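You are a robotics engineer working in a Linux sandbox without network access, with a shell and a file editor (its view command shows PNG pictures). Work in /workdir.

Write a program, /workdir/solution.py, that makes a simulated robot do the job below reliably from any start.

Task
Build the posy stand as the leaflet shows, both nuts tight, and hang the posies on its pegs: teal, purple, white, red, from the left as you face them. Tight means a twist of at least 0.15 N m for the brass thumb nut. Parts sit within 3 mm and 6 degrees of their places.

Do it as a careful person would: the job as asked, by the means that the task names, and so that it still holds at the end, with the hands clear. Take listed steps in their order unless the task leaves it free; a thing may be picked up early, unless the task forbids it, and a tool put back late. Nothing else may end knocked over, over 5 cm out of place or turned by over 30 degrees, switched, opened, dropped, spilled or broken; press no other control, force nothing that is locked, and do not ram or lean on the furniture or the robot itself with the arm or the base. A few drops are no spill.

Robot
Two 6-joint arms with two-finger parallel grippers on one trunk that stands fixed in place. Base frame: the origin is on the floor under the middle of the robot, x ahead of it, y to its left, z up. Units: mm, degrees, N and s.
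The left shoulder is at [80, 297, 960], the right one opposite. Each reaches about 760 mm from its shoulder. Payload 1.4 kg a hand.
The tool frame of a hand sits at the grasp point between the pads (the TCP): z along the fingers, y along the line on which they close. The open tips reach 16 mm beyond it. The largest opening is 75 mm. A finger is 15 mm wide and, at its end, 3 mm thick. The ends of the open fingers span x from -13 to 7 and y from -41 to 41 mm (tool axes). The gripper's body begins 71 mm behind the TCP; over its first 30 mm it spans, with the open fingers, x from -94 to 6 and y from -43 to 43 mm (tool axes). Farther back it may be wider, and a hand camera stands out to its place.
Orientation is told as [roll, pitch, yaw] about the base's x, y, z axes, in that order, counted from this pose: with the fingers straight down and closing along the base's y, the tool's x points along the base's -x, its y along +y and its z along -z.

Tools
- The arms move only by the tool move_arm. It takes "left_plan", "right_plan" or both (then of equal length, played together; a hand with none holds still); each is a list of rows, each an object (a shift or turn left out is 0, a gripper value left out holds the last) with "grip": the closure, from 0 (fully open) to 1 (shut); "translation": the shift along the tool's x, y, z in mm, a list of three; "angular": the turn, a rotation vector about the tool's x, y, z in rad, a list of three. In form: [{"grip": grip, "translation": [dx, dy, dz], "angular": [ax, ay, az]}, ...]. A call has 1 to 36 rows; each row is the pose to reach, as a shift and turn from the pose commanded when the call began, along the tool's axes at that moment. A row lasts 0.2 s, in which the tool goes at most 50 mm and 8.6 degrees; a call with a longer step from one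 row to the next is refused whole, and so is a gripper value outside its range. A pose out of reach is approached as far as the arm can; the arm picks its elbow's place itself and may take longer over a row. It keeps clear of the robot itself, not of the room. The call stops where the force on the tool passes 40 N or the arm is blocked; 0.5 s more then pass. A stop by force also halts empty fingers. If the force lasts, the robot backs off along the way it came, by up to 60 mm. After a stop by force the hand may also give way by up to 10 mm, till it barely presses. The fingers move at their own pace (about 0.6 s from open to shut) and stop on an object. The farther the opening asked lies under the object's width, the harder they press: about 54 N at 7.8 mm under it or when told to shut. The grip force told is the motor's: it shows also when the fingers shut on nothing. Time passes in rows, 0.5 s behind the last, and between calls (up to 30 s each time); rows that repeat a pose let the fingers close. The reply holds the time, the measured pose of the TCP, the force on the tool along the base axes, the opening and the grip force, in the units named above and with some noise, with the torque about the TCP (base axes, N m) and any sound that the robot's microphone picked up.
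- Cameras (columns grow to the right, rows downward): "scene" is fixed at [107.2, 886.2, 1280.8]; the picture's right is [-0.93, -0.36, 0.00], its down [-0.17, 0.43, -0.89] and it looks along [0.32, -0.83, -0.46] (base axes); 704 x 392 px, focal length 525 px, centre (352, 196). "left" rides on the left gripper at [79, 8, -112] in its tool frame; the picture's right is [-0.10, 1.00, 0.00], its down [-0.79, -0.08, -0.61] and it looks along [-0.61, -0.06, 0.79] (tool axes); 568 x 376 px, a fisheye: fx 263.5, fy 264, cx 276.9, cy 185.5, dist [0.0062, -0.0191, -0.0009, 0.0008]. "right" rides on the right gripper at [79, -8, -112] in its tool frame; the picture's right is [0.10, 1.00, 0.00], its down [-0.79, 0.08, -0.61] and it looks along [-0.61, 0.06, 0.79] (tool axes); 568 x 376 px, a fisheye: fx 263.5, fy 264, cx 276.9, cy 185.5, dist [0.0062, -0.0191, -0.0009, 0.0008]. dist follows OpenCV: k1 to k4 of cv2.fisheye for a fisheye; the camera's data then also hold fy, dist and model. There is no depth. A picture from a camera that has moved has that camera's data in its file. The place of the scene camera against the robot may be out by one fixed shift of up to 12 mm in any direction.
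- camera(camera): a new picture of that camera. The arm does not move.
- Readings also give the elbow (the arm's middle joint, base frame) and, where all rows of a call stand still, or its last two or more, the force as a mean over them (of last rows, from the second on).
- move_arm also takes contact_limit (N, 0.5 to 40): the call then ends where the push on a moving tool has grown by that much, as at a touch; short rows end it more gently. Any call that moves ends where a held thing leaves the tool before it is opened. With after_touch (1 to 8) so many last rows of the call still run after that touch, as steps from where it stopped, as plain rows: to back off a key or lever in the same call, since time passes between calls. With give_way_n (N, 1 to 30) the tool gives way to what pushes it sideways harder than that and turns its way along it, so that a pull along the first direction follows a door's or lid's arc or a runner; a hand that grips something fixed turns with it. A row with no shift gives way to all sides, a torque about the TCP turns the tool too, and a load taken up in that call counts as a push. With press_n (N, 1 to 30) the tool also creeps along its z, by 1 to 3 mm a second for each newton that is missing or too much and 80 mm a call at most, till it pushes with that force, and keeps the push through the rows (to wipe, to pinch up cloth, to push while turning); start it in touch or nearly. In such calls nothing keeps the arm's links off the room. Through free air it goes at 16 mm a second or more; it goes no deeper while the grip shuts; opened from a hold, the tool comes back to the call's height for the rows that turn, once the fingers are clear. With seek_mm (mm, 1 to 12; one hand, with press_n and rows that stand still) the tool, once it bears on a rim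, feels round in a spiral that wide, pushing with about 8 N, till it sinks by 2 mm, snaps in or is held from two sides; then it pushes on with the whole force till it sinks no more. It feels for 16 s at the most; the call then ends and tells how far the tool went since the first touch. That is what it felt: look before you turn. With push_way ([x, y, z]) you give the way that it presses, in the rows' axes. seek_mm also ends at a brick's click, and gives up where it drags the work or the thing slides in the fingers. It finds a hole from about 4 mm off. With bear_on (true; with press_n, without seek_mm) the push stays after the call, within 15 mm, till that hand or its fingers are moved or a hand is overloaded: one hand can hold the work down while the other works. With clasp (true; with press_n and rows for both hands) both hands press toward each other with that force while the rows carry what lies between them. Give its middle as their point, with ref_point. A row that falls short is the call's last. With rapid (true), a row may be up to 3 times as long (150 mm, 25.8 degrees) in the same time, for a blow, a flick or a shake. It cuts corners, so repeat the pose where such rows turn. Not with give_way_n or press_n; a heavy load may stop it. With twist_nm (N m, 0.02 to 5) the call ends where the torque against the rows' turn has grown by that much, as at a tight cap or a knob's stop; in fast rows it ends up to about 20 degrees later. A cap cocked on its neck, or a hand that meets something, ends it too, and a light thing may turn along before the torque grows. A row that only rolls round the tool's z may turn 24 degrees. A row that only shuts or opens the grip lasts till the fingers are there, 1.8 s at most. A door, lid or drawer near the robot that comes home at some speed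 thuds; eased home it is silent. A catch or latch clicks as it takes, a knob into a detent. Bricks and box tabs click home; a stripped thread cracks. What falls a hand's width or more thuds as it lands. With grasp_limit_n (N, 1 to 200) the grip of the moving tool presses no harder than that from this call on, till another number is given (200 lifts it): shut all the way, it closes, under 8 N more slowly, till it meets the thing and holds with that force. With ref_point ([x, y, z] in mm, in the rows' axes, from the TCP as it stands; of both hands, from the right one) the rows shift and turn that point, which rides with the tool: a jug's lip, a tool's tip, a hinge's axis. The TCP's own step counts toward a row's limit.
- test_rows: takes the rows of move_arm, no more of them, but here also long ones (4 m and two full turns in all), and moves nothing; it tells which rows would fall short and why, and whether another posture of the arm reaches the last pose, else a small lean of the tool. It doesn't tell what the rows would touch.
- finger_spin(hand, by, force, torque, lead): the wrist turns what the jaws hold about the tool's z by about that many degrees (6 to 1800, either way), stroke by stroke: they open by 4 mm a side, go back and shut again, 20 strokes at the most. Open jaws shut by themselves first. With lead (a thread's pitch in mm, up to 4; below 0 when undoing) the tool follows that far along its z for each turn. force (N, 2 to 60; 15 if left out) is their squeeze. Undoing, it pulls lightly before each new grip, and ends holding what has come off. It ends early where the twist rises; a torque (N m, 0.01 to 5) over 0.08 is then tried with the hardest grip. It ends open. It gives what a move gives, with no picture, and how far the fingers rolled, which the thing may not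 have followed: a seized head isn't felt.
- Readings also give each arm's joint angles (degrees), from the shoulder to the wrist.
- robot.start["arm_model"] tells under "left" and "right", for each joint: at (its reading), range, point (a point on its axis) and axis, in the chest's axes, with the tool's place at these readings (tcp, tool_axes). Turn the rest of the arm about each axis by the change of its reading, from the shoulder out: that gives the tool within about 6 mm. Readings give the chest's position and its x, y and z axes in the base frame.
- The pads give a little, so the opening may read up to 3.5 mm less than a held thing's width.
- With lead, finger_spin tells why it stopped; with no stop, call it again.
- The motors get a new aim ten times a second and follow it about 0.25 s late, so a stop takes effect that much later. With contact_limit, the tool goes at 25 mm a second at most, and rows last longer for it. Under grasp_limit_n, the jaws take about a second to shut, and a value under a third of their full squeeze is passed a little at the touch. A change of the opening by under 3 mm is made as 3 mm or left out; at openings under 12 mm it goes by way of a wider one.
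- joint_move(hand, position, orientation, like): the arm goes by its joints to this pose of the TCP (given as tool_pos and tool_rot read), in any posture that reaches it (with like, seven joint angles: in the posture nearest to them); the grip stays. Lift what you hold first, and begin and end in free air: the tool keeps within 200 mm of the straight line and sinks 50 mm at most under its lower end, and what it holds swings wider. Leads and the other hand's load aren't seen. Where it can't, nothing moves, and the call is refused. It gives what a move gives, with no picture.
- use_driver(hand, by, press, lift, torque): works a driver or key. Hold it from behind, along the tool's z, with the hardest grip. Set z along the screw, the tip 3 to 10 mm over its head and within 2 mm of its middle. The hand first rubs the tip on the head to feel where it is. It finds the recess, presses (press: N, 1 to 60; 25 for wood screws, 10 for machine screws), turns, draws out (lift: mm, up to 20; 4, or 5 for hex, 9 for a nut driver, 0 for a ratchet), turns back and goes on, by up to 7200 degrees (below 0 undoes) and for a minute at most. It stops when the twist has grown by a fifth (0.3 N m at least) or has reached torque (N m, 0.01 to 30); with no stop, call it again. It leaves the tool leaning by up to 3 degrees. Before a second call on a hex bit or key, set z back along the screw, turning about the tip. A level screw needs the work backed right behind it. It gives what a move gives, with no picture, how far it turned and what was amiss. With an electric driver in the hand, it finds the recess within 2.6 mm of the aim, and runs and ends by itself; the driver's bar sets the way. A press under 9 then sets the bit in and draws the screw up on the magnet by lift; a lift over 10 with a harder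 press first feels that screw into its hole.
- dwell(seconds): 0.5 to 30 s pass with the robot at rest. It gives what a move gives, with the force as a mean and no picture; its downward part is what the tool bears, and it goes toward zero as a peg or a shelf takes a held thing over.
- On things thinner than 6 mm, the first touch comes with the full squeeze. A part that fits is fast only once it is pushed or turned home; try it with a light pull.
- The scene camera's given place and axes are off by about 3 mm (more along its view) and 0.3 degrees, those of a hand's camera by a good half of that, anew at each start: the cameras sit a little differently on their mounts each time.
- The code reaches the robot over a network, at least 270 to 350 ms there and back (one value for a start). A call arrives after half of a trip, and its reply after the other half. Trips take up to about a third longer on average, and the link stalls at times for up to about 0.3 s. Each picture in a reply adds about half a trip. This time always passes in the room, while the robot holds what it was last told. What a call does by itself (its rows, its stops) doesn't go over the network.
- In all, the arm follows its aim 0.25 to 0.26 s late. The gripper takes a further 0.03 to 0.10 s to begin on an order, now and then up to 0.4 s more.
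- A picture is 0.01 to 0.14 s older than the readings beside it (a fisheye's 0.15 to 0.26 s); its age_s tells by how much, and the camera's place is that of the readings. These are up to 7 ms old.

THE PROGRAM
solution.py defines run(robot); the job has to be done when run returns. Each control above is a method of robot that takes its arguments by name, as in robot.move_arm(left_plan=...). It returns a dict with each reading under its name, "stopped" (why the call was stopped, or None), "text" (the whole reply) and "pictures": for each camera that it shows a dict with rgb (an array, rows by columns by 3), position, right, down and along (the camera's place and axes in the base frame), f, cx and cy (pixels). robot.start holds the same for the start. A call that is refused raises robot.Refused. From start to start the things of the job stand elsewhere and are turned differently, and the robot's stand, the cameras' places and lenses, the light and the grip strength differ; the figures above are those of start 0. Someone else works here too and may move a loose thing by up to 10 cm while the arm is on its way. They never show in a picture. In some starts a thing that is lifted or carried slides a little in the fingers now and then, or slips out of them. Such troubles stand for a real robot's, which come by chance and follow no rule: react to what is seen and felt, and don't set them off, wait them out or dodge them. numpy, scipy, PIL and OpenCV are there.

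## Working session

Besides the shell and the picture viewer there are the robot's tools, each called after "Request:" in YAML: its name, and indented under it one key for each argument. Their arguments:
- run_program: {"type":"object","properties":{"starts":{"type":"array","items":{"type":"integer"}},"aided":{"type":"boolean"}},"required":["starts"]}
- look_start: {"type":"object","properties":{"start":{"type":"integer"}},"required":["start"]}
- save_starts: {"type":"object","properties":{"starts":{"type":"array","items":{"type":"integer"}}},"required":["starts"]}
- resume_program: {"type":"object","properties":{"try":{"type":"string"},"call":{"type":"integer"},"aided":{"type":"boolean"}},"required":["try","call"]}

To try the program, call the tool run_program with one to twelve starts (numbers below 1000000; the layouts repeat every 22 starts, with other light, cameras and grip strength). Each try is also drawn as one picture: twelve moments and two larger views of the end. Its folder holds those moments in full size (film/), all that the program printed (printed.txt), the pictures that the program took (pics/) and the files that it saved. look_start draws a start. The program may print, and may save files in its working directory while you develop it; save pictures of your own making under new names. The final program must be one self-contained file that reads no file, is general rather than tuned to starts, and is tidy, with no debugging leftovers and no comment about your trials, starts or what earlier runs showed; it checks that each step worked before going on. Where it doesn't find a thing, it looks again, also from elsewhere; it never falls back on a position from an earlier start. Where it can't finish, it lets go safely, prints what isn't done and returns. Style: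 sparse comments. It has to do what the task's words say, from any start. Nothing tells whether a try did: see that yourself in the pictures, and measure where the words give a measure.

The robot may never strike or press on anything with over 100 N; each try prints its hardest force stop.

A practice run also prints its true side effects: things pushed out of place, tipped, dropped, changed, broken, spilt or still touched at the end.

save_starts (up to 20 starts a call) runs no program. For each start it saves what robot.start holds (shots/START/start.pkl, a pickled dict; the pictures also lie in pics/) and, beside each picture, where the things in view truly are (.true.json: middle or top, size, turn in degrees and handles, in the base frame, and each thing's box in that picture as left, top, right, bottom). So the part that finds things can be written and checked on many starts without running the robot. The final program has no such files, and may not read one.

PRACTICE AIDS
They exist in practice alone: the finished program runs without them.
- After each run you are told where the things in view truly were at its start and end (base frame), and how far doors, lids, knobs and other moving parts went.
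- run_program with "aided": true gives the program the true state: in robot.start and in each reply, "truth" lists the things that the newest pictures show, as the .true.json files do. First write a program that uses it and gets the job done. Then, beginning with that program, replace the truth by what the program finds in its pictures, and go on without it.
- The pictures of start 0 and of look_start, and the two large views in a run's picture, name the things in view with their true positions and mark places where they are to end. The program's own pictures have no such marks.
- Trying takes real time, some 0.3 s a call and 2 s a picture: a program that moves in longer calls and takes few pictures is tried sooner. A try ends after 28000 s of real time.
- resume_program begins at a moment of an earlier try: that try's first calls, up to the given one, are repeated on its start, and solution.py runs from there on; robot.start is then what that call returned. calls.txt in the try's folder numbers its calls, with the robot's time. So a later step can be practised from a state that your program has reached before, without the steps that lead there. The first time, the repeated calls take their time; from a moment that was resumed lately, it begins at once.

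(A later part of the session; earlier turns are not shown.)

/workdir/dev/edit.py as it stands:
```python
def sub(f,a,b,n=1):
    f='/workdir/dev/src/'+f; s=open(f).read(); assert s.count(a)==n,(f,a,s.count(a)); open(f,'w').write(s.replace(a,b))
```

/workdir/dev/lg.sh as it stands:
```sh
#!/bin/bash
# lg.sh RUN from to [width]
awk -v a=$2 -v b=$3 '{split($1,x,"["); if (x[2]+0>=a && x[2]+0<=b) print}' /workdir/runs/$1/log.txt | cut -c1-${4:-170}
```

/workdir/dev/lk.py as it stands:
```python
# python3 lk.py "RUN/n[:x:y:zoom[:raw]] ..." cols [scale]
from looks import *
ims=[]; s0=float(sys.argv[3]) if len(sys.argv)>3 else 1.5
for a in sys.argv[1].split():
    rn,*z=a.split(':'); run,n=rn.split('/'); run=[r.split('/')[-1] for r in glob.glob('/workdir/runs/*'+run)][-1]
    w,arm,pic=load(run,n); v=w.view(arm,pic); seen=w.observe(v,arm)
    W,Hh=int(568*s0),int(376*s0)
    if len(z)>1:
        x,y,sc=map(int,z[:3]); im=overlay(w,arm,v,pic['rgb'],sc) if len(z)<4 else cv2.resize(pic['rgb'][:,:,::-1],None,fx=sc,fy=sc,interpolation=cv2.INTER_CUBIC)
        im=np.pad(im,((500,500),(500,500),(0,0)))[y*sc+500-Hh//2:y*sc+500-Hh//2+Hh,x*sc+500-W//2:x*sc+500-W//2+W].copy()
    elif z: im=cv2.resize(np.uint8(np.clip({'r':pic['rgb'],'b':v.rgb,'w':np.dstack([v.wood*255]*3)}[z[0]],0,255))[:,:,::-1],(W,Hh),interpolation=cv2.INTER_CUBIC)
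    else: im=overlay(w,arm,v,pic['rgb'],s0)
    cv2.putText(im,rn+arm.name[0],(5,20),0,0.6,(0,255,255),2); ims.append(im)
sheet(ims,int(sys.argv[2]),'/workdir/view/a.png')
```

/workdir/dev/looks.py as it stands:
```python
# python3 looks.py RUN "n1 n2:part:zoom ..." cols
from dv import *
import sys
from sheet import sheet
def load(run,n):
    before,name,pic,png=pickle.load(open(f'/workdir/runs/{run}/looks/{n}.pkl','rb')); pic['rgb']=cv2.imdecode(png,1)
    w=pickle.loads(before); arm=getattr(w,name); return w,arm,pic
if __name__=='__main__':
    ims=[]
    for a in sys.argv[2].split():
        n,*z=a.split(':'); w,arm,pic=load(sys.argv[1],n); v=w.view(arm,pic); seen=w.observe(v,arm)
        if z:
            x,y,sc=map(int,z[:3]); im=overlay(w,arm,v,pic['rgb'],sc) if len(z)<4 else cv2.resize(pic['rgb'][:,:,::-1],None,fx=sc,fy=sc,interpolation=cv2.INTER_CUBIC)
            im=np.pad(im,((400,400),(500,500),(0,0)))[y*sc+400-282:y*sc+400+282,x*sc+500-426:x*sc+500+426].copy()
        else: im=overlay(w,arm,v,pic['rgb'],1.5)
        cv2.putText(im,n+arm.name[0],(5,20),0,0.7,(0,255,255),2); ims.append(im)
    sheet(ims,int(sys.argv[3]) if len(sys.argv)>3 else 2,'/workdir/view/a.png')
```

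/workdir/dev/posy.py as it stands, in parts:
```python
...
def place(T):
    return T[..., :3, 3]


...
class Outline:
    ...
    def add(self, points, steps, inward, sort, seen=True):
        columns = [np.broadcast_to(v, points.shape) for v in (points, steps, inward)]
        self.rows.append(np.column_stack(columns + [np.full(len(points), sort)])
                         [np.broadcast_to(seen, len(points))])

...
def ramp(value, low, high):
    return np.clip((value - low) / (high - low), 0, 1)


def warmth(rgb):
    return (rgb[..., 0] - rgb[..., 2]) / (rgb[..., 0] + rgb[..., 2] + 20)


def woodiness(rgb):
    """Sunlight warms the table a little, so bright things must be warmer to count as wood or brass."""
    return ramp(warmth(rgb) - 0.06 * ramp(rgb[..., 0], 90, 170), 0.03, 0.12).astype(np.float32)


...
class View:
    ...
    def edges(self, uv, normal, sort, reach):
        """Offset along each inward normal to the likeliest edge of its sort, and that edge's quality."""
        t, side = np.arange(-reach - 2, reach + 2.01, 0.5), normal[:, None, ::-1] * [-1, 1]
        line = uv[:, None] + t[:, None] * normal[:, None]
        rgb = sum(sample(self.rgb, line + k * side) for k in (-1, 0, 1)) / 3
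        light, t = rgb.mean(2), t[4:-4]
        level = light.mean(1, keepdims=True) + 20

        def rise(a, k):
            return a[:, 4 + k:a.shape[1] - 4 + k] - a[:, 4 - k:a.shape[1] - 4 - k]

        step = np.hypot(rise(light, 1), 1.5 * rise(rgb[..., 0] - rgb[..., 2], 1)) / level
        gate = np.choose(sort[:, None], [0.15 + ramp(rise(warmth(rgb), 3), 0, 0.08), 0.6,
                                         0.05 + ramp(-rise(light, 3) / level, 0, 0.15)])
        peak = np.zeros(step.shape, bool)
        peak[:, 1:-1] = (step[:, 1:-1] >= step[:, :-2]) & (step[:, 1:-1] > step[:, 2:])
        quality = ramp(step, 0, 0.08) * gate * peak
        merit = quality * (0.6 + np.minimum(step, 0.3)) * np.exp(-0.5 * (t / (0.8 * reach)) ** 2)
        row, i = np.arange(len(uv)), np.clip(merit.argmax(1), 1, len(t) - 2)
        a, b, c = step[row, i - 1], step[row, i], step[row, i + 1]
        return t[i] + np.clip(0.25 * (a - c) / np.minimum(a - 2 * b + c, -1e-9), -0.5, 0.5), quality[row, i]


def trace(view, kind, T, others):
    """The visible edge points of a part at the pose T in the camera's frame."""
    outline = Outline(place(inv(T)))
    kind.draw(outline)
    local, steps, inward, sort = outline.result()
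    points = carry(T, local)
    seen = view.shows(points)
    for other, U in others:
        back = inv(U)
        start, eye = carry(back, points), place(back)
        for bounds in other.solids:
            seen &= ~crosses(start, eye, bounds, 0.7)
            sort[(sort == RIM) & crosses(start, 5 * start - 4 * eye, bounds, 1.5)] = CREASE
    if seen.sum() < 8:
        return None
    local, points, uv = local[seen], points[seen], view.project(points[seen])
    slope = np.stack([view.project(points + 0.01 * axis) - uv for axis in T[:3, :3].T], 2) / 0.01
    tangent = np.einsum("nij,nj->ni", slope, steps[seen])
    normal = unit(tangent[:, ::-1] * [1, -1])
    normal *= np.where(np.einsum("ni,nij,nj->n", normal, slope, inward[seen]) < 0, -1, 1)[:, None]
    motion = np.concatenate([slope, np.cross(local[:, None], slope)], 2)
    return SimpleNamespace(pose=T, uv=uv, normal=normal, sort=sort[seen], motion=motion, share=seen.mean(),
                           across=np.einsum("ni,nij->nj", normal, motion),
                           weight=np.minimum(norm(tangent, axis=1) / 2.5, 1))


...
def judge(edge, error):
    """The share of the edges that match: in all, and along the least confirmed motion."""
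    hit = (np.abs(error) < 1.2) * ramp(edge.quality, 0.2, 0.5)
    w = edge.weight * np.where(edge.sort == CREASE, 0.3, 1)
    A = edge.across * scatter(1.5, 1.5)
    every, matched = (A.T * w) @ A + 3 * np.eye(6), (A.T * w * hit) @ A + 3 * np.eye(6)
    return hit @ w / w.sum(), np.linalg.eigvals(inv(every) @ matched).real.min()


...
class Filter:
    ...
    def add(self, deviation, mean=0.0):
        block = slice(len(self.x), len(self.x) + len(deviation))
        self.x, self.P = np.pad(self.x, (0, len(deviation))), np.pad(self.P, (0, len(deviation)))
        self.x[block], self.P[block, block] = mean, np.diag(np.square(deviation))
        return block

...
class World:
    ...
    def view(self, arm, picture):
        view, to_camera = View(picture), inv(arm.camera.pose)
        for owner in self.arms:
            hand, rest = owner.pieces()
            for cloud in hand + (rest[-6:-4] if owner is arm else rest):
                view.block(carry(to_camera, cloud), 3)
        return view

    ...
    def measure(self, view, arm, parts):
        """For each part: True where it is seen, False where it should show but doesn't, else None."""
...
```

```bash
cd /workdir/dev; export OMP_NUM_THREADS=1 OPENBLAS_NUM_THREADS=1; python3 ins.py 234 60 170 | cut -c1-190 | head -30; echo; python3 ins.py 237 60 187 | cut -c1-190 | head -24
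```

```text
70l post+0.87 | tip [-1.7  0.6 40.7] sd [0.7 1.2 1.6] lean [-0.6  0.6] turn -0.0 || [544, 55, 753]104/0 [575, -78, 920]-166/1
71r base+0.84 post+0.83 | tip [-2.3  0.6 40.6] sd [0.4 0.6 0.4] lean [0.1 0.6] turn -0.0 || [544, 55, 753]104/0 [575, -78, 920]-166/1
74l base+1.00 post+0.88 | tip [0.7 1.2 2.7] sd [0.3 0.3 0.6] lean [-0.2 -0. ] turn 0.0 || [544, 55, 753]104/0 [576, -75, 882]-166/0
75r base+0.85 post+0.87 | tip [0.3 1.1 2.7] sd [0.3 0.3 0.3] lean [ 0. -0.] turn 0.1 || [544, 55, 753]104/0 [576, -75, 882]-166/0
77l base+1.00 post+0.87 | tip [-0.5 -0.3 -1.2] sd [0.4 0.3 1.8] lean [-0.2 -0.2] turn -0.2 || [544, 55, 753]104/0 [578, -75, 878]-167/0
78r base+0.80 post+0.91 | tip [-0.9 -0.4 -1.2] sd [0.3 0.3 0.3] lean [ 0.4 -0.2] turn -0.1 || [544, 55, 753]104/0 [578, -75, 878]-167/0
80l base+1.00 post+0.87 | tip [ 1.   0.8 -0.1] sd [0.3 0.3 0.6] lean [-0.2 -0.3] turn -0.1 || [544, 55, 753]104/0 [577, -75, 879]-166/0
81r base+0.84 post+0.84 | tip [ 0.8  0.7 -0.2] sd [0.3 0.3 0.3] lean [-0.1 -0.4] turn 0.0 || [544, 55, 753]104/0 [577, -75, 879]-166/0
83l base+0.94 post+0.88 | tip [-0.2  0.8  3.7] sd [0.3 0.3 0.4] lean [-0.2 -0. ] turn 0.1 || [544, 55, 753]104/0 [576, -77, 883]-166/0
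84r base+0.84 post+0.86 | tip [-0.3  0.7  3.7] sd [0.2 0.3 0.3] lean [-0.2 -0. ] turn 0.1 || [544, 55, 753]104/0 [576, -77, 883]-166/0
86l base+1.00 post+0.88 | tip [-2.5 -2.6  1.1] sd [0.4 0.3 1.1] lean [0.  0.6] turn -0.3 || [544, 55, 753]104/0 [578, -77, 880]-167/1
87r base+0.85 post+0.88 | tip [-3.4 -2.7  1.3] sd [0.3 0.3 0.3] lean [1.  0.6] turn -0.4 || [544, 55, 753]104/0 [578, -77, 880]-167/1
89l base+1.00 post+0.88 | tip [0.7 1.4 1.9] sd [0.3 0.3 0.6] lean [ 0.1 -0.3] turn -0.3 || [544, 55, 753]104/0 [576, -76, 881]-167/0
90r base+0.85 post+0.82 | tip [0.3 1.3 1.8] sd [0.2 0.3 0.3] lean [ 0.  -0.3] turn -0.2 || [544, 55, 753]104/0 [576, -76, 881]-167/0
92l base+1.00 post+0.88 | tip [-0.6  0.1  3.7] sd [0.3 0.3 0.4] lean [-0.   0.2] turn -0.0 || [544, 55, 753]104/0 [577, -77, 883]-166/0
93r base+0.84 post+0.89 | tip [-0.7  0.   3.7] sd [0.2 0.3 0.3] lean [-0.1  0.2] turn 0.0 || [544, 55, 753]104/0 [577, -77, 883]-166/0
95l base+1.00 post+0.88 | tip [-3.1 -2.2  1.2] sd [0.4 0.3 1.3] lean [-0.2  0.5] turn -0.4 || [544, 55, 753]104/0 [578, -78, 880]-167/1
96r base+0.85 post+0.91 | tip [-4.6 -2.3  1.4] sd [0.3 0.3 0.3] lean [1.  0.5] turn -0.3 || [544, 55, 753]104/0 [578, -78, 880]-167/1
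98l base+1.00 post+0.88 | tip [-0.3  2.6  1.6] sd [0.3 0.3 0.6] lean [ 0.  -0.6] turn -0.4 || [544, 55, 753]104/0 [575, -77, 881]-167/1
99r base+0.81 post+0.87 | tip [-0.6  2.5  1.6] sd [0.2 0.3 0.3] lean [ 0.  -0.6] turn -0.3 || [544, 55, 753]104/0 [575, -77, 881]-167/1
101l base+1.00 post+0.88 | tip [-0.7 -0.6  5.3] sd [0.3 0.3 0.4] lean [ 0.1 -0. ] turn -0.1 || [544, 55, 753]104/0 [577, -76, 884]-167/0
102r base+0.85 post+0.89 | tip [-0.6 -0.7  5.3] sd [0.2 0.3 0.3] lean [ 0.1 -0. ] turn -0.1 || [544, 55, 753]104/0 [577, -76, 884]-167/0
104l base+1.00 post+0.87 | tip [ 0.1 -1.1  0.1] sd [0.4 0.3 1.8] lean [-0.2  0.1] turn -0.3 || [544, 55, 753]104/0 [577, -76, 879]-167/1
105r base+0.84 post+0.88 | tip [-1.  -1.1  0.1] sd [0.3 0.3 0.3] lean [0.7 0.1] turn -0.3 || [544, 55, 753]104/0 [577, -76, 879]-167/1
107l base+1.00 post+0.88 | tip [1.5 1.1 1.6] sd [0.3 0.3 0.6] lean [ 0.1 -0.4] turn -0.3 || [544, 55, 753]104/0 [576, -75, 881]-167/0
108r base+0.85 post+0.87 | tip [1.2 0.9 1.6] sd [0.2 0.3 0.3] lean [ 0.1 -0.4] turn -0.2 || [544, 55, 753]104/0 [576, -75, 881]-167/0
111l base+1.00 post+0.89 | tip [0.  1.3 4.4] sd [0.3 0.3 0.4] lean [-0.2 -0.1] turn -0.1 || [544, 55, 753]104/0 [575, -77, 883]-166/0
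112r base+0.85 post+0.88 | tip [-0.1  1.3  4.4] sd [0.2 0.3 0.3] lean [-0.2 -0.1] turn -0.1 || [544, 55, 753]104/0 [575, -77, 883]-166/0
114l base+0.94 post+0.87 | tip [ 0.1 -0.8 -0.6] sd [0.4 0.3 1.8] lean [-0.4  0.3] turn -0.1 || [544, 55, 753]104/0 [577, -76, 879]-167/1
115r base+0.81 post+0.83 | tip [-0.9 -0.8 -0.5] sd [0.3 0.3 0.3] lean [0.5 0.3] turn -0.1 || [544, 55, 753]104/0 [577, -76, 879]-167/1

74l post+0.90 | tip [-0.2 -0.4 39.2] sd [1.5 1.5 2.8] lean [ 0.3 -0.1] turn 0.0 || [667, 61, 753]86/0 [657, -73, 919]-95/0
75r base+0.90 post+0.88 post+0.69 | tip [-0.4 -0.9 38.4] sd [0.5 0.8 0.6] lean [0.2 0.1] turn -0.4 || [667, 61, 753]86/0 [657, -73, 919]-95/0
78l base+1.00 post+0.85 | tip [-0.7  1.5  3.9] sd [0.4 0.3 0.7] lean [-0.  -0.4] turn -0.1 || [667, 61, 753]86/0 [655, -74, 883]-94/0
79r base+0.91 post+0.94 post+0.69 | tip [-0.6  1.5  3.8] sd [0.3 0.3 0.4] lean [-0.  -0.4] turn -0.4 || [667, 61, 753]86/0 [655, -74, 883]-94/0
82l base+1.00 post+0.83 | tip [-0.3 -1.3  4.2] sd [0.3 0.3 0.4] lean [0.2 0.3] turn 0.0 || [667, 61, 753]86/0 [657, -73, 883]-94/0
83r base+0.93 post+0.88 post+0.68 | tip [-0.2 -1.4  4.1] sd [0.3 0.3 0.3] lean [0.2 0.2] turn -0.1 || [667, 61, 753]86/0 [657, -73, 883]-94/0
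86l base+0.97 post+0.85 | tip [-0.9  1.   3.6] sd [0.3 0.3 0.4] lean [ 0.  -0.2] turn -0.0 || [667, 61, 753]86/0 [655, -74, 882]-94/0
87r base+0.94 post+0.89 post+0.69 | tip [-0.8  1.1  3.5] sd [0.3 0.3 0.3] lean [ 0.  -0.3] turn -0.1 || [667, 61, 753]86/0 [655, -74, 882]-94/0
89l base+1.00 post+0.86 | tip [-3.  -3.1  1. ] sd [0.4 0.3 1.8] lean [0.6 0.9] turn 0.0 || [667, 61, 753]86/0 [657, -75, 881]-94/1
90r base+0.93 post+0.89 post+0.69 | tip [-3.  -3.7  0.9] sd [0.3 0.3 0.3] lean [0.6 1.1] turn -0.1 || [667, 61, 753]86/0 [657, -75, 881]-94/1
92l base+0.97 post+0.85 | tip [ 0.6  0.5 -0.1] sd [0.3 0.3 0.8] lean [-0.2 -0.1] turn -0.1 || [667, 61, 753]86/0 [656, -73, 879]-94/0
93r base+0.92 post+0.92 post+0.69 | tip [ 0.7  0.5 -0.2] sd [0.3 0.3 0.4] lean [-0.2 -0.1] turn -0.1 || [667, 61, 753]86/0 [656, -73, 879]-94/0
96l base+1.00 post+0.85 | tip [0.7 0.2 3.4] sd [0.3 0.3 0.5] lean [-0.2 -0.1] turn 0.0 || [667, 61, 753]86/0 [656, -73, 883]-94/0
97r base+0.95 post+0.93 post+0.70 | tip [0.7 0.2 3.4] sd [0.2 0.3 0.3] lean [-0.2 -0.1] turn -0.0 || [667, 61, 753]86/0 [656, -73, 883]-94/0
99l base+1.00 post+0.86 | tip [-1.  -0.1  0.2] sd [0.4 0.3 1.7] lean [-0.1 -0.2] turn 0.0 || [667, 61, 753]86/0 [657, -75, 879]-94/1
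100r base+0.93 post+0.95 post+0.70 | tip [-1.  -1.3 -0.1] sd [0.3 0.3 0.4] lean [-0.1  0.3] turn 0.0 || [667, 61, 753]86/0 [657, -75, 879]-94/1
102l base+1.00 post+0.84 | tip [0.7 1.3 0.8] sd [0.3 0.3 0.8] lean [-0.5 -0.3] turn 0.0 || [667, 61, 753]86/0 [656, -74, 880]-94/1
103r base+0.93 post+0.91 post+0.67 | tip [0.7 0.9 0.7] sd [0.2 0.3 0.4] lean [-0.5 -0.3] turn 0.0 || [667, 61, 753]86/0 [656, -74, 880]-94/1
106l base+1.00 post+0.85 | tip [-0.3 -0.6  4. ] sd [0.3 0.3 0.5] lean [-0.   0.1] turn 0.1 || [667, 61, 753]86/0 [657, -74, 883]-94/0
107r base+0.96 post+0.92 post+0.70 | tip [-0.3 -0.7  4. ] sd [0.2 0.3 0.3] lean [-0.   0.1] turn 0.0 || [667, 61, 753]86/0 [657, -74, 883]-94/0
109l base+1.00 post+0.82 | tip [-1.6 -4.   1.1] sd [0.4 0.3 1.8] lean [0.4 0.8] turn 0.3 || [667, 61, 753]86/0 [658, -75, 880]-93/1
110r base+0.93 post+0.91 post+0.69 | tip [-1.5 -4.7  1.1] sd [0.3 0.3 0.4] lean [0.4 1.1] turn 0.3 || [667, 61, 753]86/0 [658, -75, 880]-93/1
112l base+0.97 post+0.85 | tip [0.9 0.6 1.5] sd [0.3 0.3 0.8] lean [-0.3 -0.1] turn -0.1 || [667, 61, 753]86/0 [656, -73, 881]-94/0
113r base+0.94 post+0.95 post+0.70 | tip [0.9 0.3 1.4] sd [0.2 0.3 0.4] lean [-0.3 -0.1] turn -0.1 || [667, 61, 753]86/0 [656, -73, 881]-94/0
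```

```bash
cd /workdir/dev; export OMP_NUM_THREADS=1 OPENBLAS_NUM_THREADS=1; ./lg.sh 035_start234 462 757 | grep -E '> (insert|press_home|watch|pick|put|expect)|SETB|STOP' | tr '\n' ';'; echo; python3 ins.py 234 470 757 | cut -c1-190 | awk 'NR<30 || NR%4==0'
```

```text
[462 1262] > pick left rail;[474 1307] > watch left 15;[476 1313] > insert left;[738 1702] > watch left 35;[741 1721] > insert left;[750 1734] > press_home left;[756 1749] > expect left rail;[757 1749] > pick right nut;
477l rail+0.67 | [-3.8 -2.2 27.9] | [-3.8 -0.4 23.8] roll -0.5 || [450, 55, 753]-95/0 [427, 2, 1011]-95/1
478r post+0.76 | [-3.7 -2.3 27.9] | [-3.2 -1.6 23.9] roll -0.5 || [450, 55, 753]-95/0 [427, 2, 1011]-95/1
481l  | [-5.3  0.3 15.1] | [-4.6  2.2  1.9] roll 0.0 || [450, 55, 753]-95/0 [430, 2, 992]-95/1
482r post+0.89 | [-5.3  0.1 15.1] | [-4.3  1.7  2. ] roll 0.0 || [450, 55, 753]-95/0 [430, 2, 992]-95/1
483l  | [-5.4  0.1 15.2] | [-4.4  1.7  2. ] roll 0.0 || [450, 55, 753]-95/0 [430, 2, 992]-95/1
484r post+0.88 | [-5.3  0.1 15.2] | [-4.2  1.3  2.1] roll 0.0 || [450, 55, 753]-95/0 [430, 2, 992]-95/1
485l rail+0.75 | [-5.1  0.7  8.9] | [-4.3  0.4  5.5] roll -0.8 || [450, 55, 753]-95/0 [430, 2, 992]-95/1
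486r post+0.85 | [-5.1  0.6  8.9] | [-4.1  0.1  5.6] roll -0.8 || [450, 55, 753]-95/0 [430, 2, 992]-95/1
489l rail+0.76 | [-4.1 -0.5 15.2] | [-2.9  1.4  2.5] roll -0.3 || [450, 55, 753]-95/0 [431, 0, 991]-94/3
490r post+0.86 | [-4.1 -0.5 15.2] | [-2.9  1.3  2.5] roll -0.3 || [450, 55, 753]-95/0 [431, 0, 991]-94/3
493l rail+0.72 | [-3.5 -0.3 13.6] | [-2.3  2.8  2.5] roll -0.2 || [450, 55, 753]-95/0 [432, -1, 991]-94/3
494r post+0.88 | [-3.4 -0.3 13.6] | [-2.3  2.7  2.5] roll -0.2 || [450, 55, 753]-95/0 [432, -1, 991]-94/3
496l  | [-0.6  3.2 10.4] | [0.5 5.6 0.9] roll 1.3 || [450, 55, 753]-95/0 [434, -3, 989]-94/4
497r post+0.61 | [-0.7  3.2 10.4] | [0.2 5.6 0.8] roll 1.3 || [450, 55, 753]-95/0 [434, -3, 989]-94/4
498l  | [-0.8  3.2 10.4] | [0.1 5.7 0.9] roll 1.3 || [450, 55, 753]-95/0 [434, -3, 989]-94/4
499r post+0.66 | [-0.9  3.2 10.4] | [-0.1  5.6  0.9] roll 1.3 || [450, 55, 753]-95/0 [434, -3, 989]-94/4
501l  | [-3.2 -0.3 19.2] | [-2.9  3.8  7.3] roll 0.3 || [450, 55, 753]-95/0 [431, -1, 996]-94/3
502r post+0.88 | [-3.  -0.8 19.2] | [-2.   2.1  7.4] roll 0.3 || [450, 55, 753]-95/0 [431, -1, 996]-94/3
505l  | [-2.9  0.  15.5] | [-1.9  2.5  4.6] roll 0.1 || [450, 55, 753]-95/0 [432, -1, 993]-94/3
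506r post+0.88 | [-2.7 -0.1 15.5] | [-1.9  2.3  4.7] roll 0.1 || [450, 55, 753]-95/0 [432, -1, 993]-94/3
507l  | [-2.8 -0.1 15.5] | [-1.9  2.3  4.8] roll 0.1 || [450, 55, 753]-95/0 [432, -1, 993]-94/3
508r post+0.86 | [-2.7 -0.2 15.5] | [-1.9  2.   4.8] roll 0.1 || [450, 55, 753]-95/0 [432, -1, 993]-94/3
509l  | [-2.7 -0.2 15.6] | [-1.8  2.   4.9] roll 0.1 || [450, 55, 753]-95/0 [432, -1, 993]-94/3
510r post+0.89 | [-2.6 -0.3 15.6] | [-1.8  1.8  4.9] roll 0.1 || [450, 55, 753]-95/0 [432, -1, 993]-94/3
513l  | [-2.9  0.7 13.9] | [-2.   1.9  2.6] roll -0.0 || [450, 55, 753]-95/0 [432, -1, 991]-94/3
514r post+0.90 | [-2.8  0.7 13.9] | [-2.   1.8  2.7] roll -0.0 || [450, 55, 753]-95/0 [432, -1, 991]-94/3
515l  | [-2.8  0.7 13.8] | [-2.   1.8  2.6] roll -0.0 || [450, 55, 753]-95/0 [432, -1, 991]-94/3
516r post+0.87 | [-2.8  0.7 13.8] | [-2.   1.8  2.6] roll -0.0 || [450, 55, 753]-95/0 [432, -1, 991]-94/3
517l  | [-2.8  0.7 13.8] | [-2.   1.8  2.6] roll -0.0 || [450, 55, 753]-95/0 [432, -1, 991]-94/3
522r post+0.92 | [-2.6  0.8 16.5] | [-1.8  1.6  4.5] roll 0.1 || [450, 55, 753]-95/0 [432, -1, 993]-94/3
526r post+0.91 | [-2.6  0.8 16.6] | [-1.8  1.5  4.6] roll 0.1 || [450, 55, 753]-95/0 [432, -1, 993]-94/3
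531r  | [0.5 4.5 8.7] | [1.2 5.1 1. ] roll 1.1 || [450, 55, 753]-95/0 [435, -4, 988]-94/4
538r post+0.91 | [-1.5  1.3 15.2] | [-0.8  1.6  4.9] roll 0.1 || [450, 55, 753]-95/0 [432, -2, 993]-94/3
542r post+0.90 | [-1.5  1.2 15.1] | [-0.7  1.5  5. ] roll 0.1 || [450, 55, 753]-95/0 [432, -2, 993]-94/3
548r post+0.91 | [-1.9 -2.9 10.3] | [-1.3  2.4 10.3] roll -0.1 || [450, 55, 753]-95/0 [430, -1, 992]-94/3
555r post+0.84 | [ 2.5  4.  12.9] | [2.9 3.7 7.4] roll 1.5 || [450, 55, 753]-95/0 [432, -5, 990]-96/5
560r post+0.92 | [ 1.4  1.1 16.4] | [1.9 3.2 7.5] roll 0.4 || [450, 55, 753]-95/0 [431, -4, 992]-95/5
568r post+0.90 | [-1.3  0.5 15.6] | [-1.   2.4  7.3] roll 0.3 || [450, 55, 753]-95/0 [431, -1, 991]-96/5
572r post+0.93 | [-1.4  0.3 15.7] | [-1.1  2.4  7.4] roll 0.3 || [450, 55, 753]-95/0 [431, -1, 991]-96/5
578r post+0.86 | [-1.2  0.4 15.9] | [-0.9  2.2  7.4] roll 0.3 || [450, 55, 753]-95/0 [431, -2, 991]-96/5
583r post+0.84 | [ 1.8  4.1 12.8] | [1.8 3.6 7. ] roll 1.5 || [450, 55, 753]-95/0 [432, -4, 990]-96/5
588r post+0.85 | [-0.4  1.2 16.6] | [-0.4  2.3  7.2] roll 0.2 || [450, 55, 753]-95/0 [431, -2, 991]-96/5
594r post+0.89 | [-0.4  0.9 15.8] | [-0.3  2.1  7.1] roll 0.6 || [450, 55, 753]-95/0 [430, -2, 991]-96/5
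600r post+0.91 | [-0.4  0.7 15.4] | [-0.1  1.7  7. ] roll 0.6 || [450, 55, 753]-95/0 [430, -2, 991]-96/5
604r post+0.92 | [-0.2  0.7 15.5] | [0.2 1.7 7. ] roll 0.6 || [450, 55, 753]-95/0 [430, -2, 991]-96/5
610r post+0.87 | [-0.3 -0.1 16.2] | [0.2 0.8 6.8] roll 0.4 || [450, 55, 753]-95/0 [429, -2, 991]-96/5
615r post+0.85 | [ 1.6  2.6 12.5] | [1.9 2.4 6.4] roll 1.4 || [450, 55, 753]-95/0 [431, -4, 989]-96/6
620r post+0.92 | [-0.4 -0.3 15.8] | [0.  0.4 6.6] roll 0.3 || [450, 55, 753]-95/0 [430, -3, 990]-96/5
626r post+0.93 | [-0.7  0.8 14.9] | [0.1 0.6 6.3] roll -0.0 || [450, 55, 753]-95/0 [430, -2, 990]-96/5
632r post+0.91 | [-0.3  0.5 15. ] | [0.5 0.3 6.2] roll -0.2 || [450, 55, 753]-95/0 [430, -2, 990]-96/5
636r post+0.90 | [-0.4  0.5 15.2] | [0.4 0.3 6.4] roll -0.2 || [450, 55, 753]-95/0 [430, -2, 990]-96/5
642r post+0.87 | [-0.2  0.9 15.1] | [0.6 0.4 6.5] roll -0.3 || [450, 55, 753]-95/0 [430, -3, 990]-96/5
647r post+0.82 | [ 2.2  4.2 11.5] | [2.7 2.7 5.2] roll 1.4 || [450, 55, 753]-95/0 [432, -5, 988]-97/5
652r post+0.87 | [-0.2  1.6 15.5] | [0.5 0.9 5. ] roll -0.0 || [450, 55, 753]-95/0 [431, -3, 989]-96/4
658r post+0.90 | [-1.9 -0.8 14.3] | [-0.1 -0.   5. ] roll 0.2 || [450, 55, 753]-95/0 [430, -1, 989]-96/4
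664r post+0.88 | [-2.8 -0.3 13.7] | [-0.6 -0.7  4.9] roll 0.1 || [450, 55, 753]-95/0 [430, 0, 988]-97/4
668r post+0.85 | [-3.  -0.4 13.8] | [-0.6 -0.6  5. ] roll 0.1 || [450, 55, 753]-95/0 [430, 0, 988]-97/4
674r post+0.92 | [-3.7  0.4 14.6] | [-1.1 -0.9  4.9] roll -0.1 || [450, 55, 753]-95/0 [430, 0, 989]-97/4
679r post+0.90 | [-1.   1.6 11.3] | [1.5 0.3 4.2] roll 1.0 || [450, 55, 753]-95/0 [430, -2, 987]-97/5
684r post+0.90 | [-2.9 -0.9 15.2] | [-0.6 -0.4  4.2] roll -0.1 || [450, 55, 753]-95/0 [429, 0, 988]-97/4
690r post+0.89 | [-2.2 -1.2 14.8] | [-0.2 -0.6  4.1] roll 0.0 || [450, 55, 753]-95/0 [429, -1, 988]-97/4
696r post+0.89 | [-1.7 -1.6 15.4] | [ 0.2 -1.1  3.8] roll -0.0 || [450, 55, 753]-95/0 [429, -2, 988]-97/4
700r post+0.90 | [-1.9 -1.6 15.4] | [-0.1 -1.   3.9] roll -0.0 || [450, 55, 753]-95/0 [429, -2, 988]-97/4
705r post+0.87 | [-1.5 -1.4 14.9] | [ 0.1 -0.8  3.9] roll -0.2 || [450, 55, 753]-95/0 [429, -2, 988]-97/4
711r  | [17.8 -3.2 -5.5] | [ 19.9 -19.6   0.3] roll -2.1 || [450, 55, 753]-95/0 [422, 39, 986]-99/3
718r rail+0.70 post+0.91 | [-0.3 -3.9 11.3] | [ 0.3 -7.2  0. ] roll -2.2 || [450, 55, 753]-95/0 [429, 54, 993]-96/3
726r rail+0.76 post+0.91 | [ 0.3  1.6 12.4] | [1.  0.5 2.4] roll -0.4 || [450, 55, 753]-95/0 [434, 53, 994]-96/2
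732r rail+0.89 post+0.87 | [ 0.7  1.6 18.6] | [ 1.4 -1.1  8.8] roll 0.2 || [450, 55, 753]-95/0 [434, 55, 999]-96/2
738r post+0.83 | [ 0.3 -1.7  7.6] | [ 1.3 -1.3 -6.9] roll -0.0 || [450, 55, 753]-95/0 [432, 57, 986]-95/3
747r rail+0.94 post+0.97 | [-0.1 -0.9  2.1] | [  0.4  -0.8 -10.2] roll -0.4 || [450, 55, 753]-95/0 [433, 57, 983]-95/3
753r rail+0.97 post+1.00 | [ -0.1  -2.5 -34.6] | [ -0.5  -0.7 -34.8] roll -0.1 || [450, 55, 753]-95/0 [433, 58, 952]-95/0
```

```bash
cd /workdir/dev; export OMP_NUM_THREADS=1 OPENBLAS_NUM_THREADS=1; cp -r src src_035; python3 - <<'E'
from edit import sub
sub('c_vision.py','''        step = np.hypot(rise(light, 1), 1.5 * rise(rgb[..., 0] - rgb[..., 2], 1)) / level
        gate = np.choose(sort[:, None], [0.15 + ramp(rise(warmth(rgb), 3), 0, 0.08), 0.6,
                                         0.05 + ramp(-rise(light, 3) / level, 0, 0.15)])''','''        tint = rgb[..., 0] - rgb[..., 2]
        step = np.hypot(rise(light, 1), 1.5 * rise(tint, 1)) / level
        warmer = np.maximum(rise(warmth(rgb), 3), 0.5 * rise(tint, 3) / level)
        gate = np.choose(sort[:, None], [0.15 + ramp(warmer, 0, 0.08), 0.6, 0.05 + ramp(-rise(light, 3) / level, 0, 0.15)])''')
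sub('c_vision.py','''def woodiness(rgb):
    """Sunlight warms the table a little, so bright things must be warmer to count as wood or brass."""
    return ramp(warmth(rgb) - 0.06 * ramp(rgb[..., 0], 90, 170), 0.03, 0.12).astype(np.float32)''','''def yellowness(rgb):
    r, g, b = np.moveaxis(rgb, -1, 0)
    return (g - b - np.maximum(r - g, 3 * (g - r))) / (r + b + 20)


def woodiness(rgb):
    """Sunlight warms the table a little, so bright things must be warmer, or yellower, to count as wood or brass."""
    return np.maximum(ramp(warmth(rgb) - 0.06 * ramp(rgb[..., 0], 90, 170), 0.03, 0.12),
                      ramp(yellowness(rgb), 0.025, 0.065)).astype(np.float32)''')
sub('c_vision.py','''sort=sort[seen], motion=motion, share=seen.mean(),''','''sort=sort[seen], motion=motion, share=seen.mean(), local=local,''')
sub('c_vision.py','''    return hit @ w / w.sum(), np.linalg''','''    edge.hit, edge.w = hit, w
    return hit @ w / w.sum(), np.linalg''')
E
python3 build.py; python3 lk.py "234/175:w 224/88:w 229/8:w 229/14:w 221/8:w 221/8" 2 1.2
cat > bench.py <<'E'
from looks import *
import re
def sample_looks(k_survey=12,k_rest=14,seed=0,pats=('029_*','035_*')):
    rng=np.random.default_rng(seed); out=[]
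    for run in sorted(sum([glob.glob('/workdir/runs/'+p) for p in pats],[])):
        run=run.split('/')[-1]
        ns=sorted(int(re.findall(r'(\d+)\.pkl',f)[0]) for f in glob.glob(f'/workdir/runs/{run}/looks/*.pkl'))
        out+=[(run,int(n)) for n in ns[:k_survey]+sorted(rng.choice(ns[12:],min(k_rest,len(ns[12:])),replace=False))]
    return out
def load2(run,n):
    w,arm,pic=load(run,n)
    for a in w.arms:
        if not hasattr(a,'backlash'): a.backlash=a.state.add(a.BACKLASH)
    for p in w.parts:
        for k,v in dict(fallen=False,misses=0,trust=3).items(): vars(p).setdefault(k,v)
    return w,arm,pic
E
cat > bA.py <<'E'
from bench import *
out={}
for run,n in sample_looks(0,26):
    if run in ('035_start229',): continue
    w,arm,pic=load2(run,n); v=w.view(arm,pic); known=[p for p in w.parts if p.known]
    seen=w.measure(v,arm,known)
    for i,p in enumerate(w.parts):
        if seen.get(p) is not None: out[run,n,i]=(p.kind.name,seen[p],p.edge.match,p.edge.firm,p.pose,p.edge)
pickle.dump(out,open(sys.argv[1],'wb'))
E
mkdir -p /tmp/old && cat src_035/[a-z]_*.py > /tmp/old/posy.py && cp bA.py bench.py looks.py dv.py sheet.py /tmp/old/ && (cd /tmp/old && python3 bA.py /tmp/A0.pkl &) ; time python3 bA.py /tmp/A1.pkl; sleep 5
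```

```text
real	2m41.529s
user	2m31.744s
sys	0m2.865s
```

View /workdir/view/a.png

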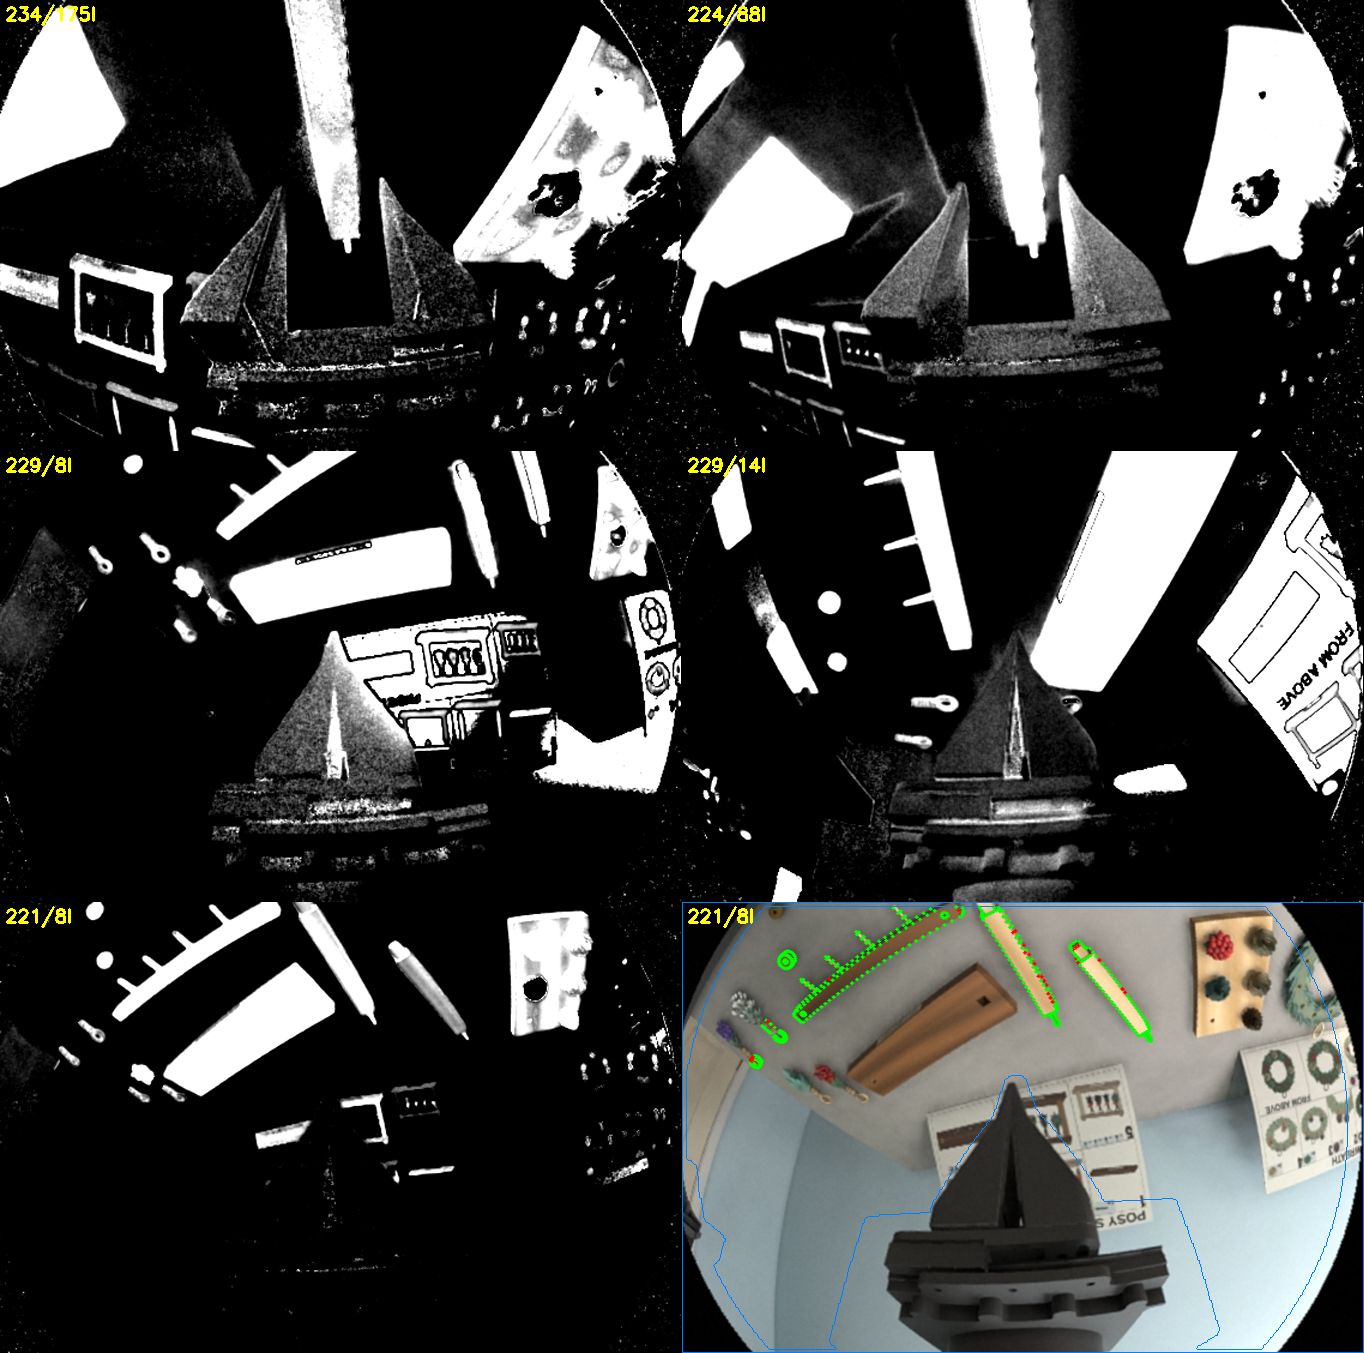

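```bash
cd /workdir/dev; export OMP_NUM_THREADS=1 OPENBLAS_NUM_THREADS=1; cat > bAc.py <<'E'
from dv import *
import sys
A,B=[pickle.load(open(f,'rb')) for f in sys.argv[1:3]]
for k in ('base','post','rail','nut','posy'):
    ks=[x for x in A if x in B and A[x][0]==k]
    print(k,len(ks),'false',sum(not A[x][1] for x in ks),sum(not B[x][1] for x in ks),'match pct',np.percentile([A[x][2] for x in ks],[2,5,15,50]),np.percentile([B[x][2] for x in ks],[2,5,15,50]),'moved',np.percentile([norm(place(A[x][4]-B[x][4])) for x in ks],[50,90,99]))
print([(x,B[x][0],round(B[x][2],2)) for x in B if not B[x][1]])
E
python3 bAc.py /tmp/A0.pkl /tmp/A1.pkl
```

```text
base 296 false 5 6 match pct [0.63 0.66 0.75 0.95] [0.62 0.66 0.75 0.95] moved [0.01 0.08 0.3 ]
post 493 false 14 12 match pct [0.64 0.72 0.82 0.94] [0.7  0.75 0.85 0.96] moved [0.02 0.13 0.71]
rail 283 false 24 23 match pct [0.18 0.34 0.73 0.85] [0.19 0.39 0.77 0.88] moved [0.02 0.2  1.61]
nut 361 false 69 61 match pct [0.17 0.35 0.64 0.91] [0.19 0.41 0.68 0.92] moved [0.01 0.14 0.8 ]
posy 607 false 75 47 match pct [0.46 0.57 0.68 0.87] [0.55 0.64 0.76 0.9 ] moved [0.01 0.12 1.15]
[(('029_start200', 983, 4), 'posy', np.float64(0.29)), (('029_start203', 303, 8), 'nut', np.float64(0.34)), (('029_start203', 325, 8), 'nut', np.float64(0.57)), (('029_start203', 328, 8), 'nut', np.float64(0.54)), (('029_start203', 333, 8), 'nut', np.float64(0.5)), (('029_start203', 344, 8), 'nut', np.float64(0.58)), (('029_start203', 361, 8), 'nut', np.float64(0.54)), (('029_start206', 220, 9), 'nut', np.float64(0.59)), (('029_start206', 245, 1), 'rail', np.float64(0.45)), (('029_start206', 284, 1), 'rail', np.float64(0.27)), (('029_start206', 295, 1), 'rail', np.float64(0.21)), (('029_start206', 295, 2), 'post', np.float64(0.95)), (('029_start206',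 295, 4), 'posy', np.float64(0.95)), (('029_start206', 337, 1), 'rail', np.float64(0.19)), (('029_start206', 337, 2), 'post', np.float64(0.93)), (('029_start206', 337, 4), 'posy', np.float64(0.9)), (('029_start206', 399, 1), 'rail', np.float64(0.18)), (('029_start206', 399, 2), 'post', np.float64(0.94)), (('029_start206', 399, 4), 'posy', np.float64(0.91)), (('029_start206', 399, 8), 'nut', np.float64(0.8)), (('029_start206', 424, 1), 'rail', np.float64(0.16)), (('029_start206', 424, 8), 'nut', np.float64(0.84)), (('029_start206', 460, 1), 'rail', np.float64(0.11)), (('029_start206', 460, 4), 'posy', np.float64(0.94)), (('029_start206', 460, 7), 'posy', np.float64(1.0)), (('029_start206', 460, 8), 'nut', np.float64(0.9)), (('029_start206', 467, 1), 'rail', np.float64(0.36)), (('029_start206', 487, 1), 'rail', np.float64(0.39)), (('029_start206', 495, 1), 'rail', np.float64(0.21)), (('029_start206', 495, 2), 'post', np.float64(0.91)), (('029_start206', 495, 4), 'posy', np.float64(0.86)), (('029_start206', 495, 8), 'nut', np.float64(0.84)), (('029_start206', 498, 1), 'rail', np.float64(0.15)), (('029_start206', 498, 2), 'post', np.float64(0.91)), (('029_start206', 498, 4), 'posy', np.float64(0.86)), (('029_start206', 498, 8), 'nut', np.float64(0.8)), (('029_start206', 509, 1), 'rail', np.float64(0.39)), (('029_start206', 532, 1), 'rail', np.float64(0.17)), (('029_start206', 532, 2), 'post', np.float64(0.94)), (('029_start206', 532, 4), 'posy', np.float64(0.93)), (('029_start206', 532, 8), 'nut', np.float64(0.84)), (('029_start206', 535, 1), 'rail', np.float64(0.17)), (('029_start206', 535, 2), 'post', np.float64(0.94)), (('029_start206', 535, 4), 'posy', np.float64(0.88)), (('029_start206', 535, 8), 'nut', np.float64(0.89)), (('029_start206', 584, 1), 'rail', np.float64(0.31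)), (('029_start206', 584, 8), 'nut', np.float64(0.12)), (('029_start206', 584, 9), 'nut', np.float64(0.8)), (('029_start206', 622, 1), 'rail', np.float64(0.34)), (('029_start206', 622, 8), 'nut', np.float64(0.13)), (('029_start206', 622, 9), 'nut', np.float64(0.79)), (('029_start206', 627, 1), 'rail', np.float64(0.31)), (('029_start206', 627, 8), 'nut', np.float64(0.15)), (('029_start206', 627, 9), 'nut', np.float64(0.79)), (('029_start208', 244, 4), 'posy', np.float64(0.85)), (('029_start208', 244, 8), 'nut', np.float64(0.87)), (('029_start208', 247, 4), 'posy', np.float64(0.9)), (('029_start208', 247, 8), 'nut', np.float64(0.87)), (('029_start208', 258, 4), 'posy', np.float64(0.88)), (('029_start208', 258, 8), 'nut', np.float64(0.91)), (('029_start208', 273, 4), 'posy', np.float64(0.88)), (('029_start208', 273, 8), 'nut', np.float64(0.91)), (('029_start208', 278, 4), 'posy', np.float64(0.88)), (('029_start208', 278, 8), 'nut', np.float64(0.87)), (('029_start208', 287, 4), 'posy', np.float64(0.93)), (('029_start208', 287, 8), 'nut', np.float64(0.91)), (('029_start208', 341, 4), 'posy', np.float64(0.95)), (('029_start208', 343, 4), 'posy', np.float64(0.98)), (('029_start208', 360, 4), 'posy', np.float64(0.95)), (('029_start208', 387, 4), 'posy', np.float64(0.92)), (('029_start208', 387, 8), 'nut', np.float64(0.17)), (('029_start208', 398, 1), 'rail', np.float64(0.12)), (('029_start208', 398, 4), 'posy', np.float64(0.87)), (('029_start208', 398, 8), 'nut', np.float64(0.07)), (('029_start208', 425, 4), 'posy', np.float64(0.94)), (('029_start208', 425, 8), 'nut', np.float64(0.08)), (('029_start208', 475, 1), 'rail', np.float64(0.43)), (('029_start208', 475, 4), 'posy', np.float64(0.97)), (('029_start208', 475, 8), 'nut', np.float64(0.22)), (('029_start208', 480, 1), 'rail',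 np.float64(0.46)), (('029_start208', 480, 4), 'posy', np.float64(0.94)), (('029_start208', 480, 8), 'nut', np.float64(0.23)), (('029_start208', 490, 1), 'rail', np.float64(0.45)), (('029_start208', 490, 4), 'posy', np.float64(0.92)), (('029_start208', 490, 8), 'nut', np.float64(0.34)), (('029_start209', 455, 8), 'nut', np.float64(0.41)), (('029_start209', 476, 8), 'nut', np.float64(0.37)), (('029_start209', 518, 8), 'nut', np.float64(0.44)), (('029_start209', 625, 9), 'nut', np.float64(0.54)), (('029_start209', 904, 1), 'rail', np.float64(0.69)), (('029_start209', 904, 2), 'post', np.float64(0.1)), (('029_start209', 904, 4), 'posy', np.float64(0.0)), (('029_start209', 904, 8), 'nut', np.float64(0.12)), (('029_start209', 904, 9), 'nut', np.float64(0.34)), (('029_start209', 922, 3), 'post', np.float64(0.32)), (('029_start209', 922, 4), 'posy', np.float64(0.45)), (('029_start209', 922, 8), 'nut', np.float64(0.45)), (('029_start209', 922, 9), 'nut', np.float64(0.46)), (('029_start209', 934, 3), 'post', np.float64(0.13)), (('029_start209', 934, 8), 'nut', np.float64(0.81)), (('029_start209', 934, 9), 'nut', np.float64(0.74)), (('029_start210', 536, 6), 'posy', np.float64(0.0)), (('029_start210', 603, 6), 'posy', np.float64(0.56)), (('029_start210', 606, 6), 'posy', np.float64(0.57)), (('035_start220', 83, 0), 'base', np.float64(0.75)), (('035_start220', 83, 2), 'post', np.float64(0.0)), (('035_start221', 43, 0), 'base', np.float64(0.65)), (('035_start221', 43, 4), 'posy', np.float64(0.58)), (('035_start221', 43, 7), 'posy', np.float64(0.59)), (('035_start221', 62, 9), 'nut', np.float64(0.46)), (('035_start221', 67, 9), 'nut', np.float64(0.18)), (('035_start221', 68, 9), 'nut', np.float64(0.41)), (('035_start221', 109, 9), 'nut', np.float64(0.41)), (('035_start221', 119, 9),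 'nut', np.float64(0.57)), (('035_start221', 172, 9), 'nut', np.float64(0.52)), (('035_start221', 183, 8), 'nut', np.float64(0.43)), (('035_start221', 192, 9), 'nut', np.float64(0.51)), (('035_start221', 195, 9), 'nut', np.float64(0.48)), (('035_start221', 251, 9), 'nut', np.float64(0.37)), (('035_start221', 305, 4), 'posy', np.float64(0.57)), (('035_start221', 305, 9), 'nut', np.float64(0.56)), (('035_start224', 35, 0), 'base', np.float64(0.57)), (('035_start224', 218, 5), 'posy', np.float64(0.57)), (('035_start224', 218, 9), 'nut', np.float64(0.46)), (('035_start224', 240, 6), 'posy', np.float64(0.55)), (('035_start224', 602, 9), 'nut', np.float64(0.53)), (('035_start224', 609, 4), 'posy', np.float64(0.35)), (('035_start224', 609, 9), 'nut', np.float64(0.53)), (('035_start226', 42, 0), 'base', np.float64(0.58)), (('035_start233', 324, 6), 'posy', np.float64(0.53)), (('035_start233', 818, 4), 'posy', np.float64(0.55)), (('035_start233', 818, 8), 'nut', np.float64(0.47)), (('035_start234', 338, 0), 'base', np.float64(0.62)), (('035_start234', 338, 7), 'posy', np.float64(0.58)), (('035_start234', 431, 4), 'posy', np.float64(0.49)), (('035_start234', 431, 7), 'posy', np.float64(0.53)), (('035_start234', 529, 4), 'posy', np.float64(0.92)), (('035_start234', 742, 5), 'posy', np.float64(0.32)), (('035_start234', 742, 8), 'nut', np.float64(0.59)), (('035_start235', 35, 7), 'posy', np.float64(0.52)), (('035_start235', 86, 7), 'posy', np.float64(0.39)), (('035_start235', 307, 1), 'rail', np.float64(0.62)), (('035_start235', 485, 4), 'posy', np.float64(0.55)), (('035_start235', 529, 8), 'nut', np.float64(0.28)), (('035_start235', 657, 5), 'posy', np.float64(0.25)), (('035_start235', 657, 9), 'nut', np.float64(0.44)), (('035_start236', 313, 9), 'nut', np.float64(0.55)), (('035_start237',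 228, 3), 'post', np.float64(0.62)), (('035_start237', 327, 5), 'posy', np.float64(0.59)), (('035_start237', 431, 1), 'rail', np.float64(0.51)), (('035_start237', 735, 0), 'base', np.float64(0.59))]
```

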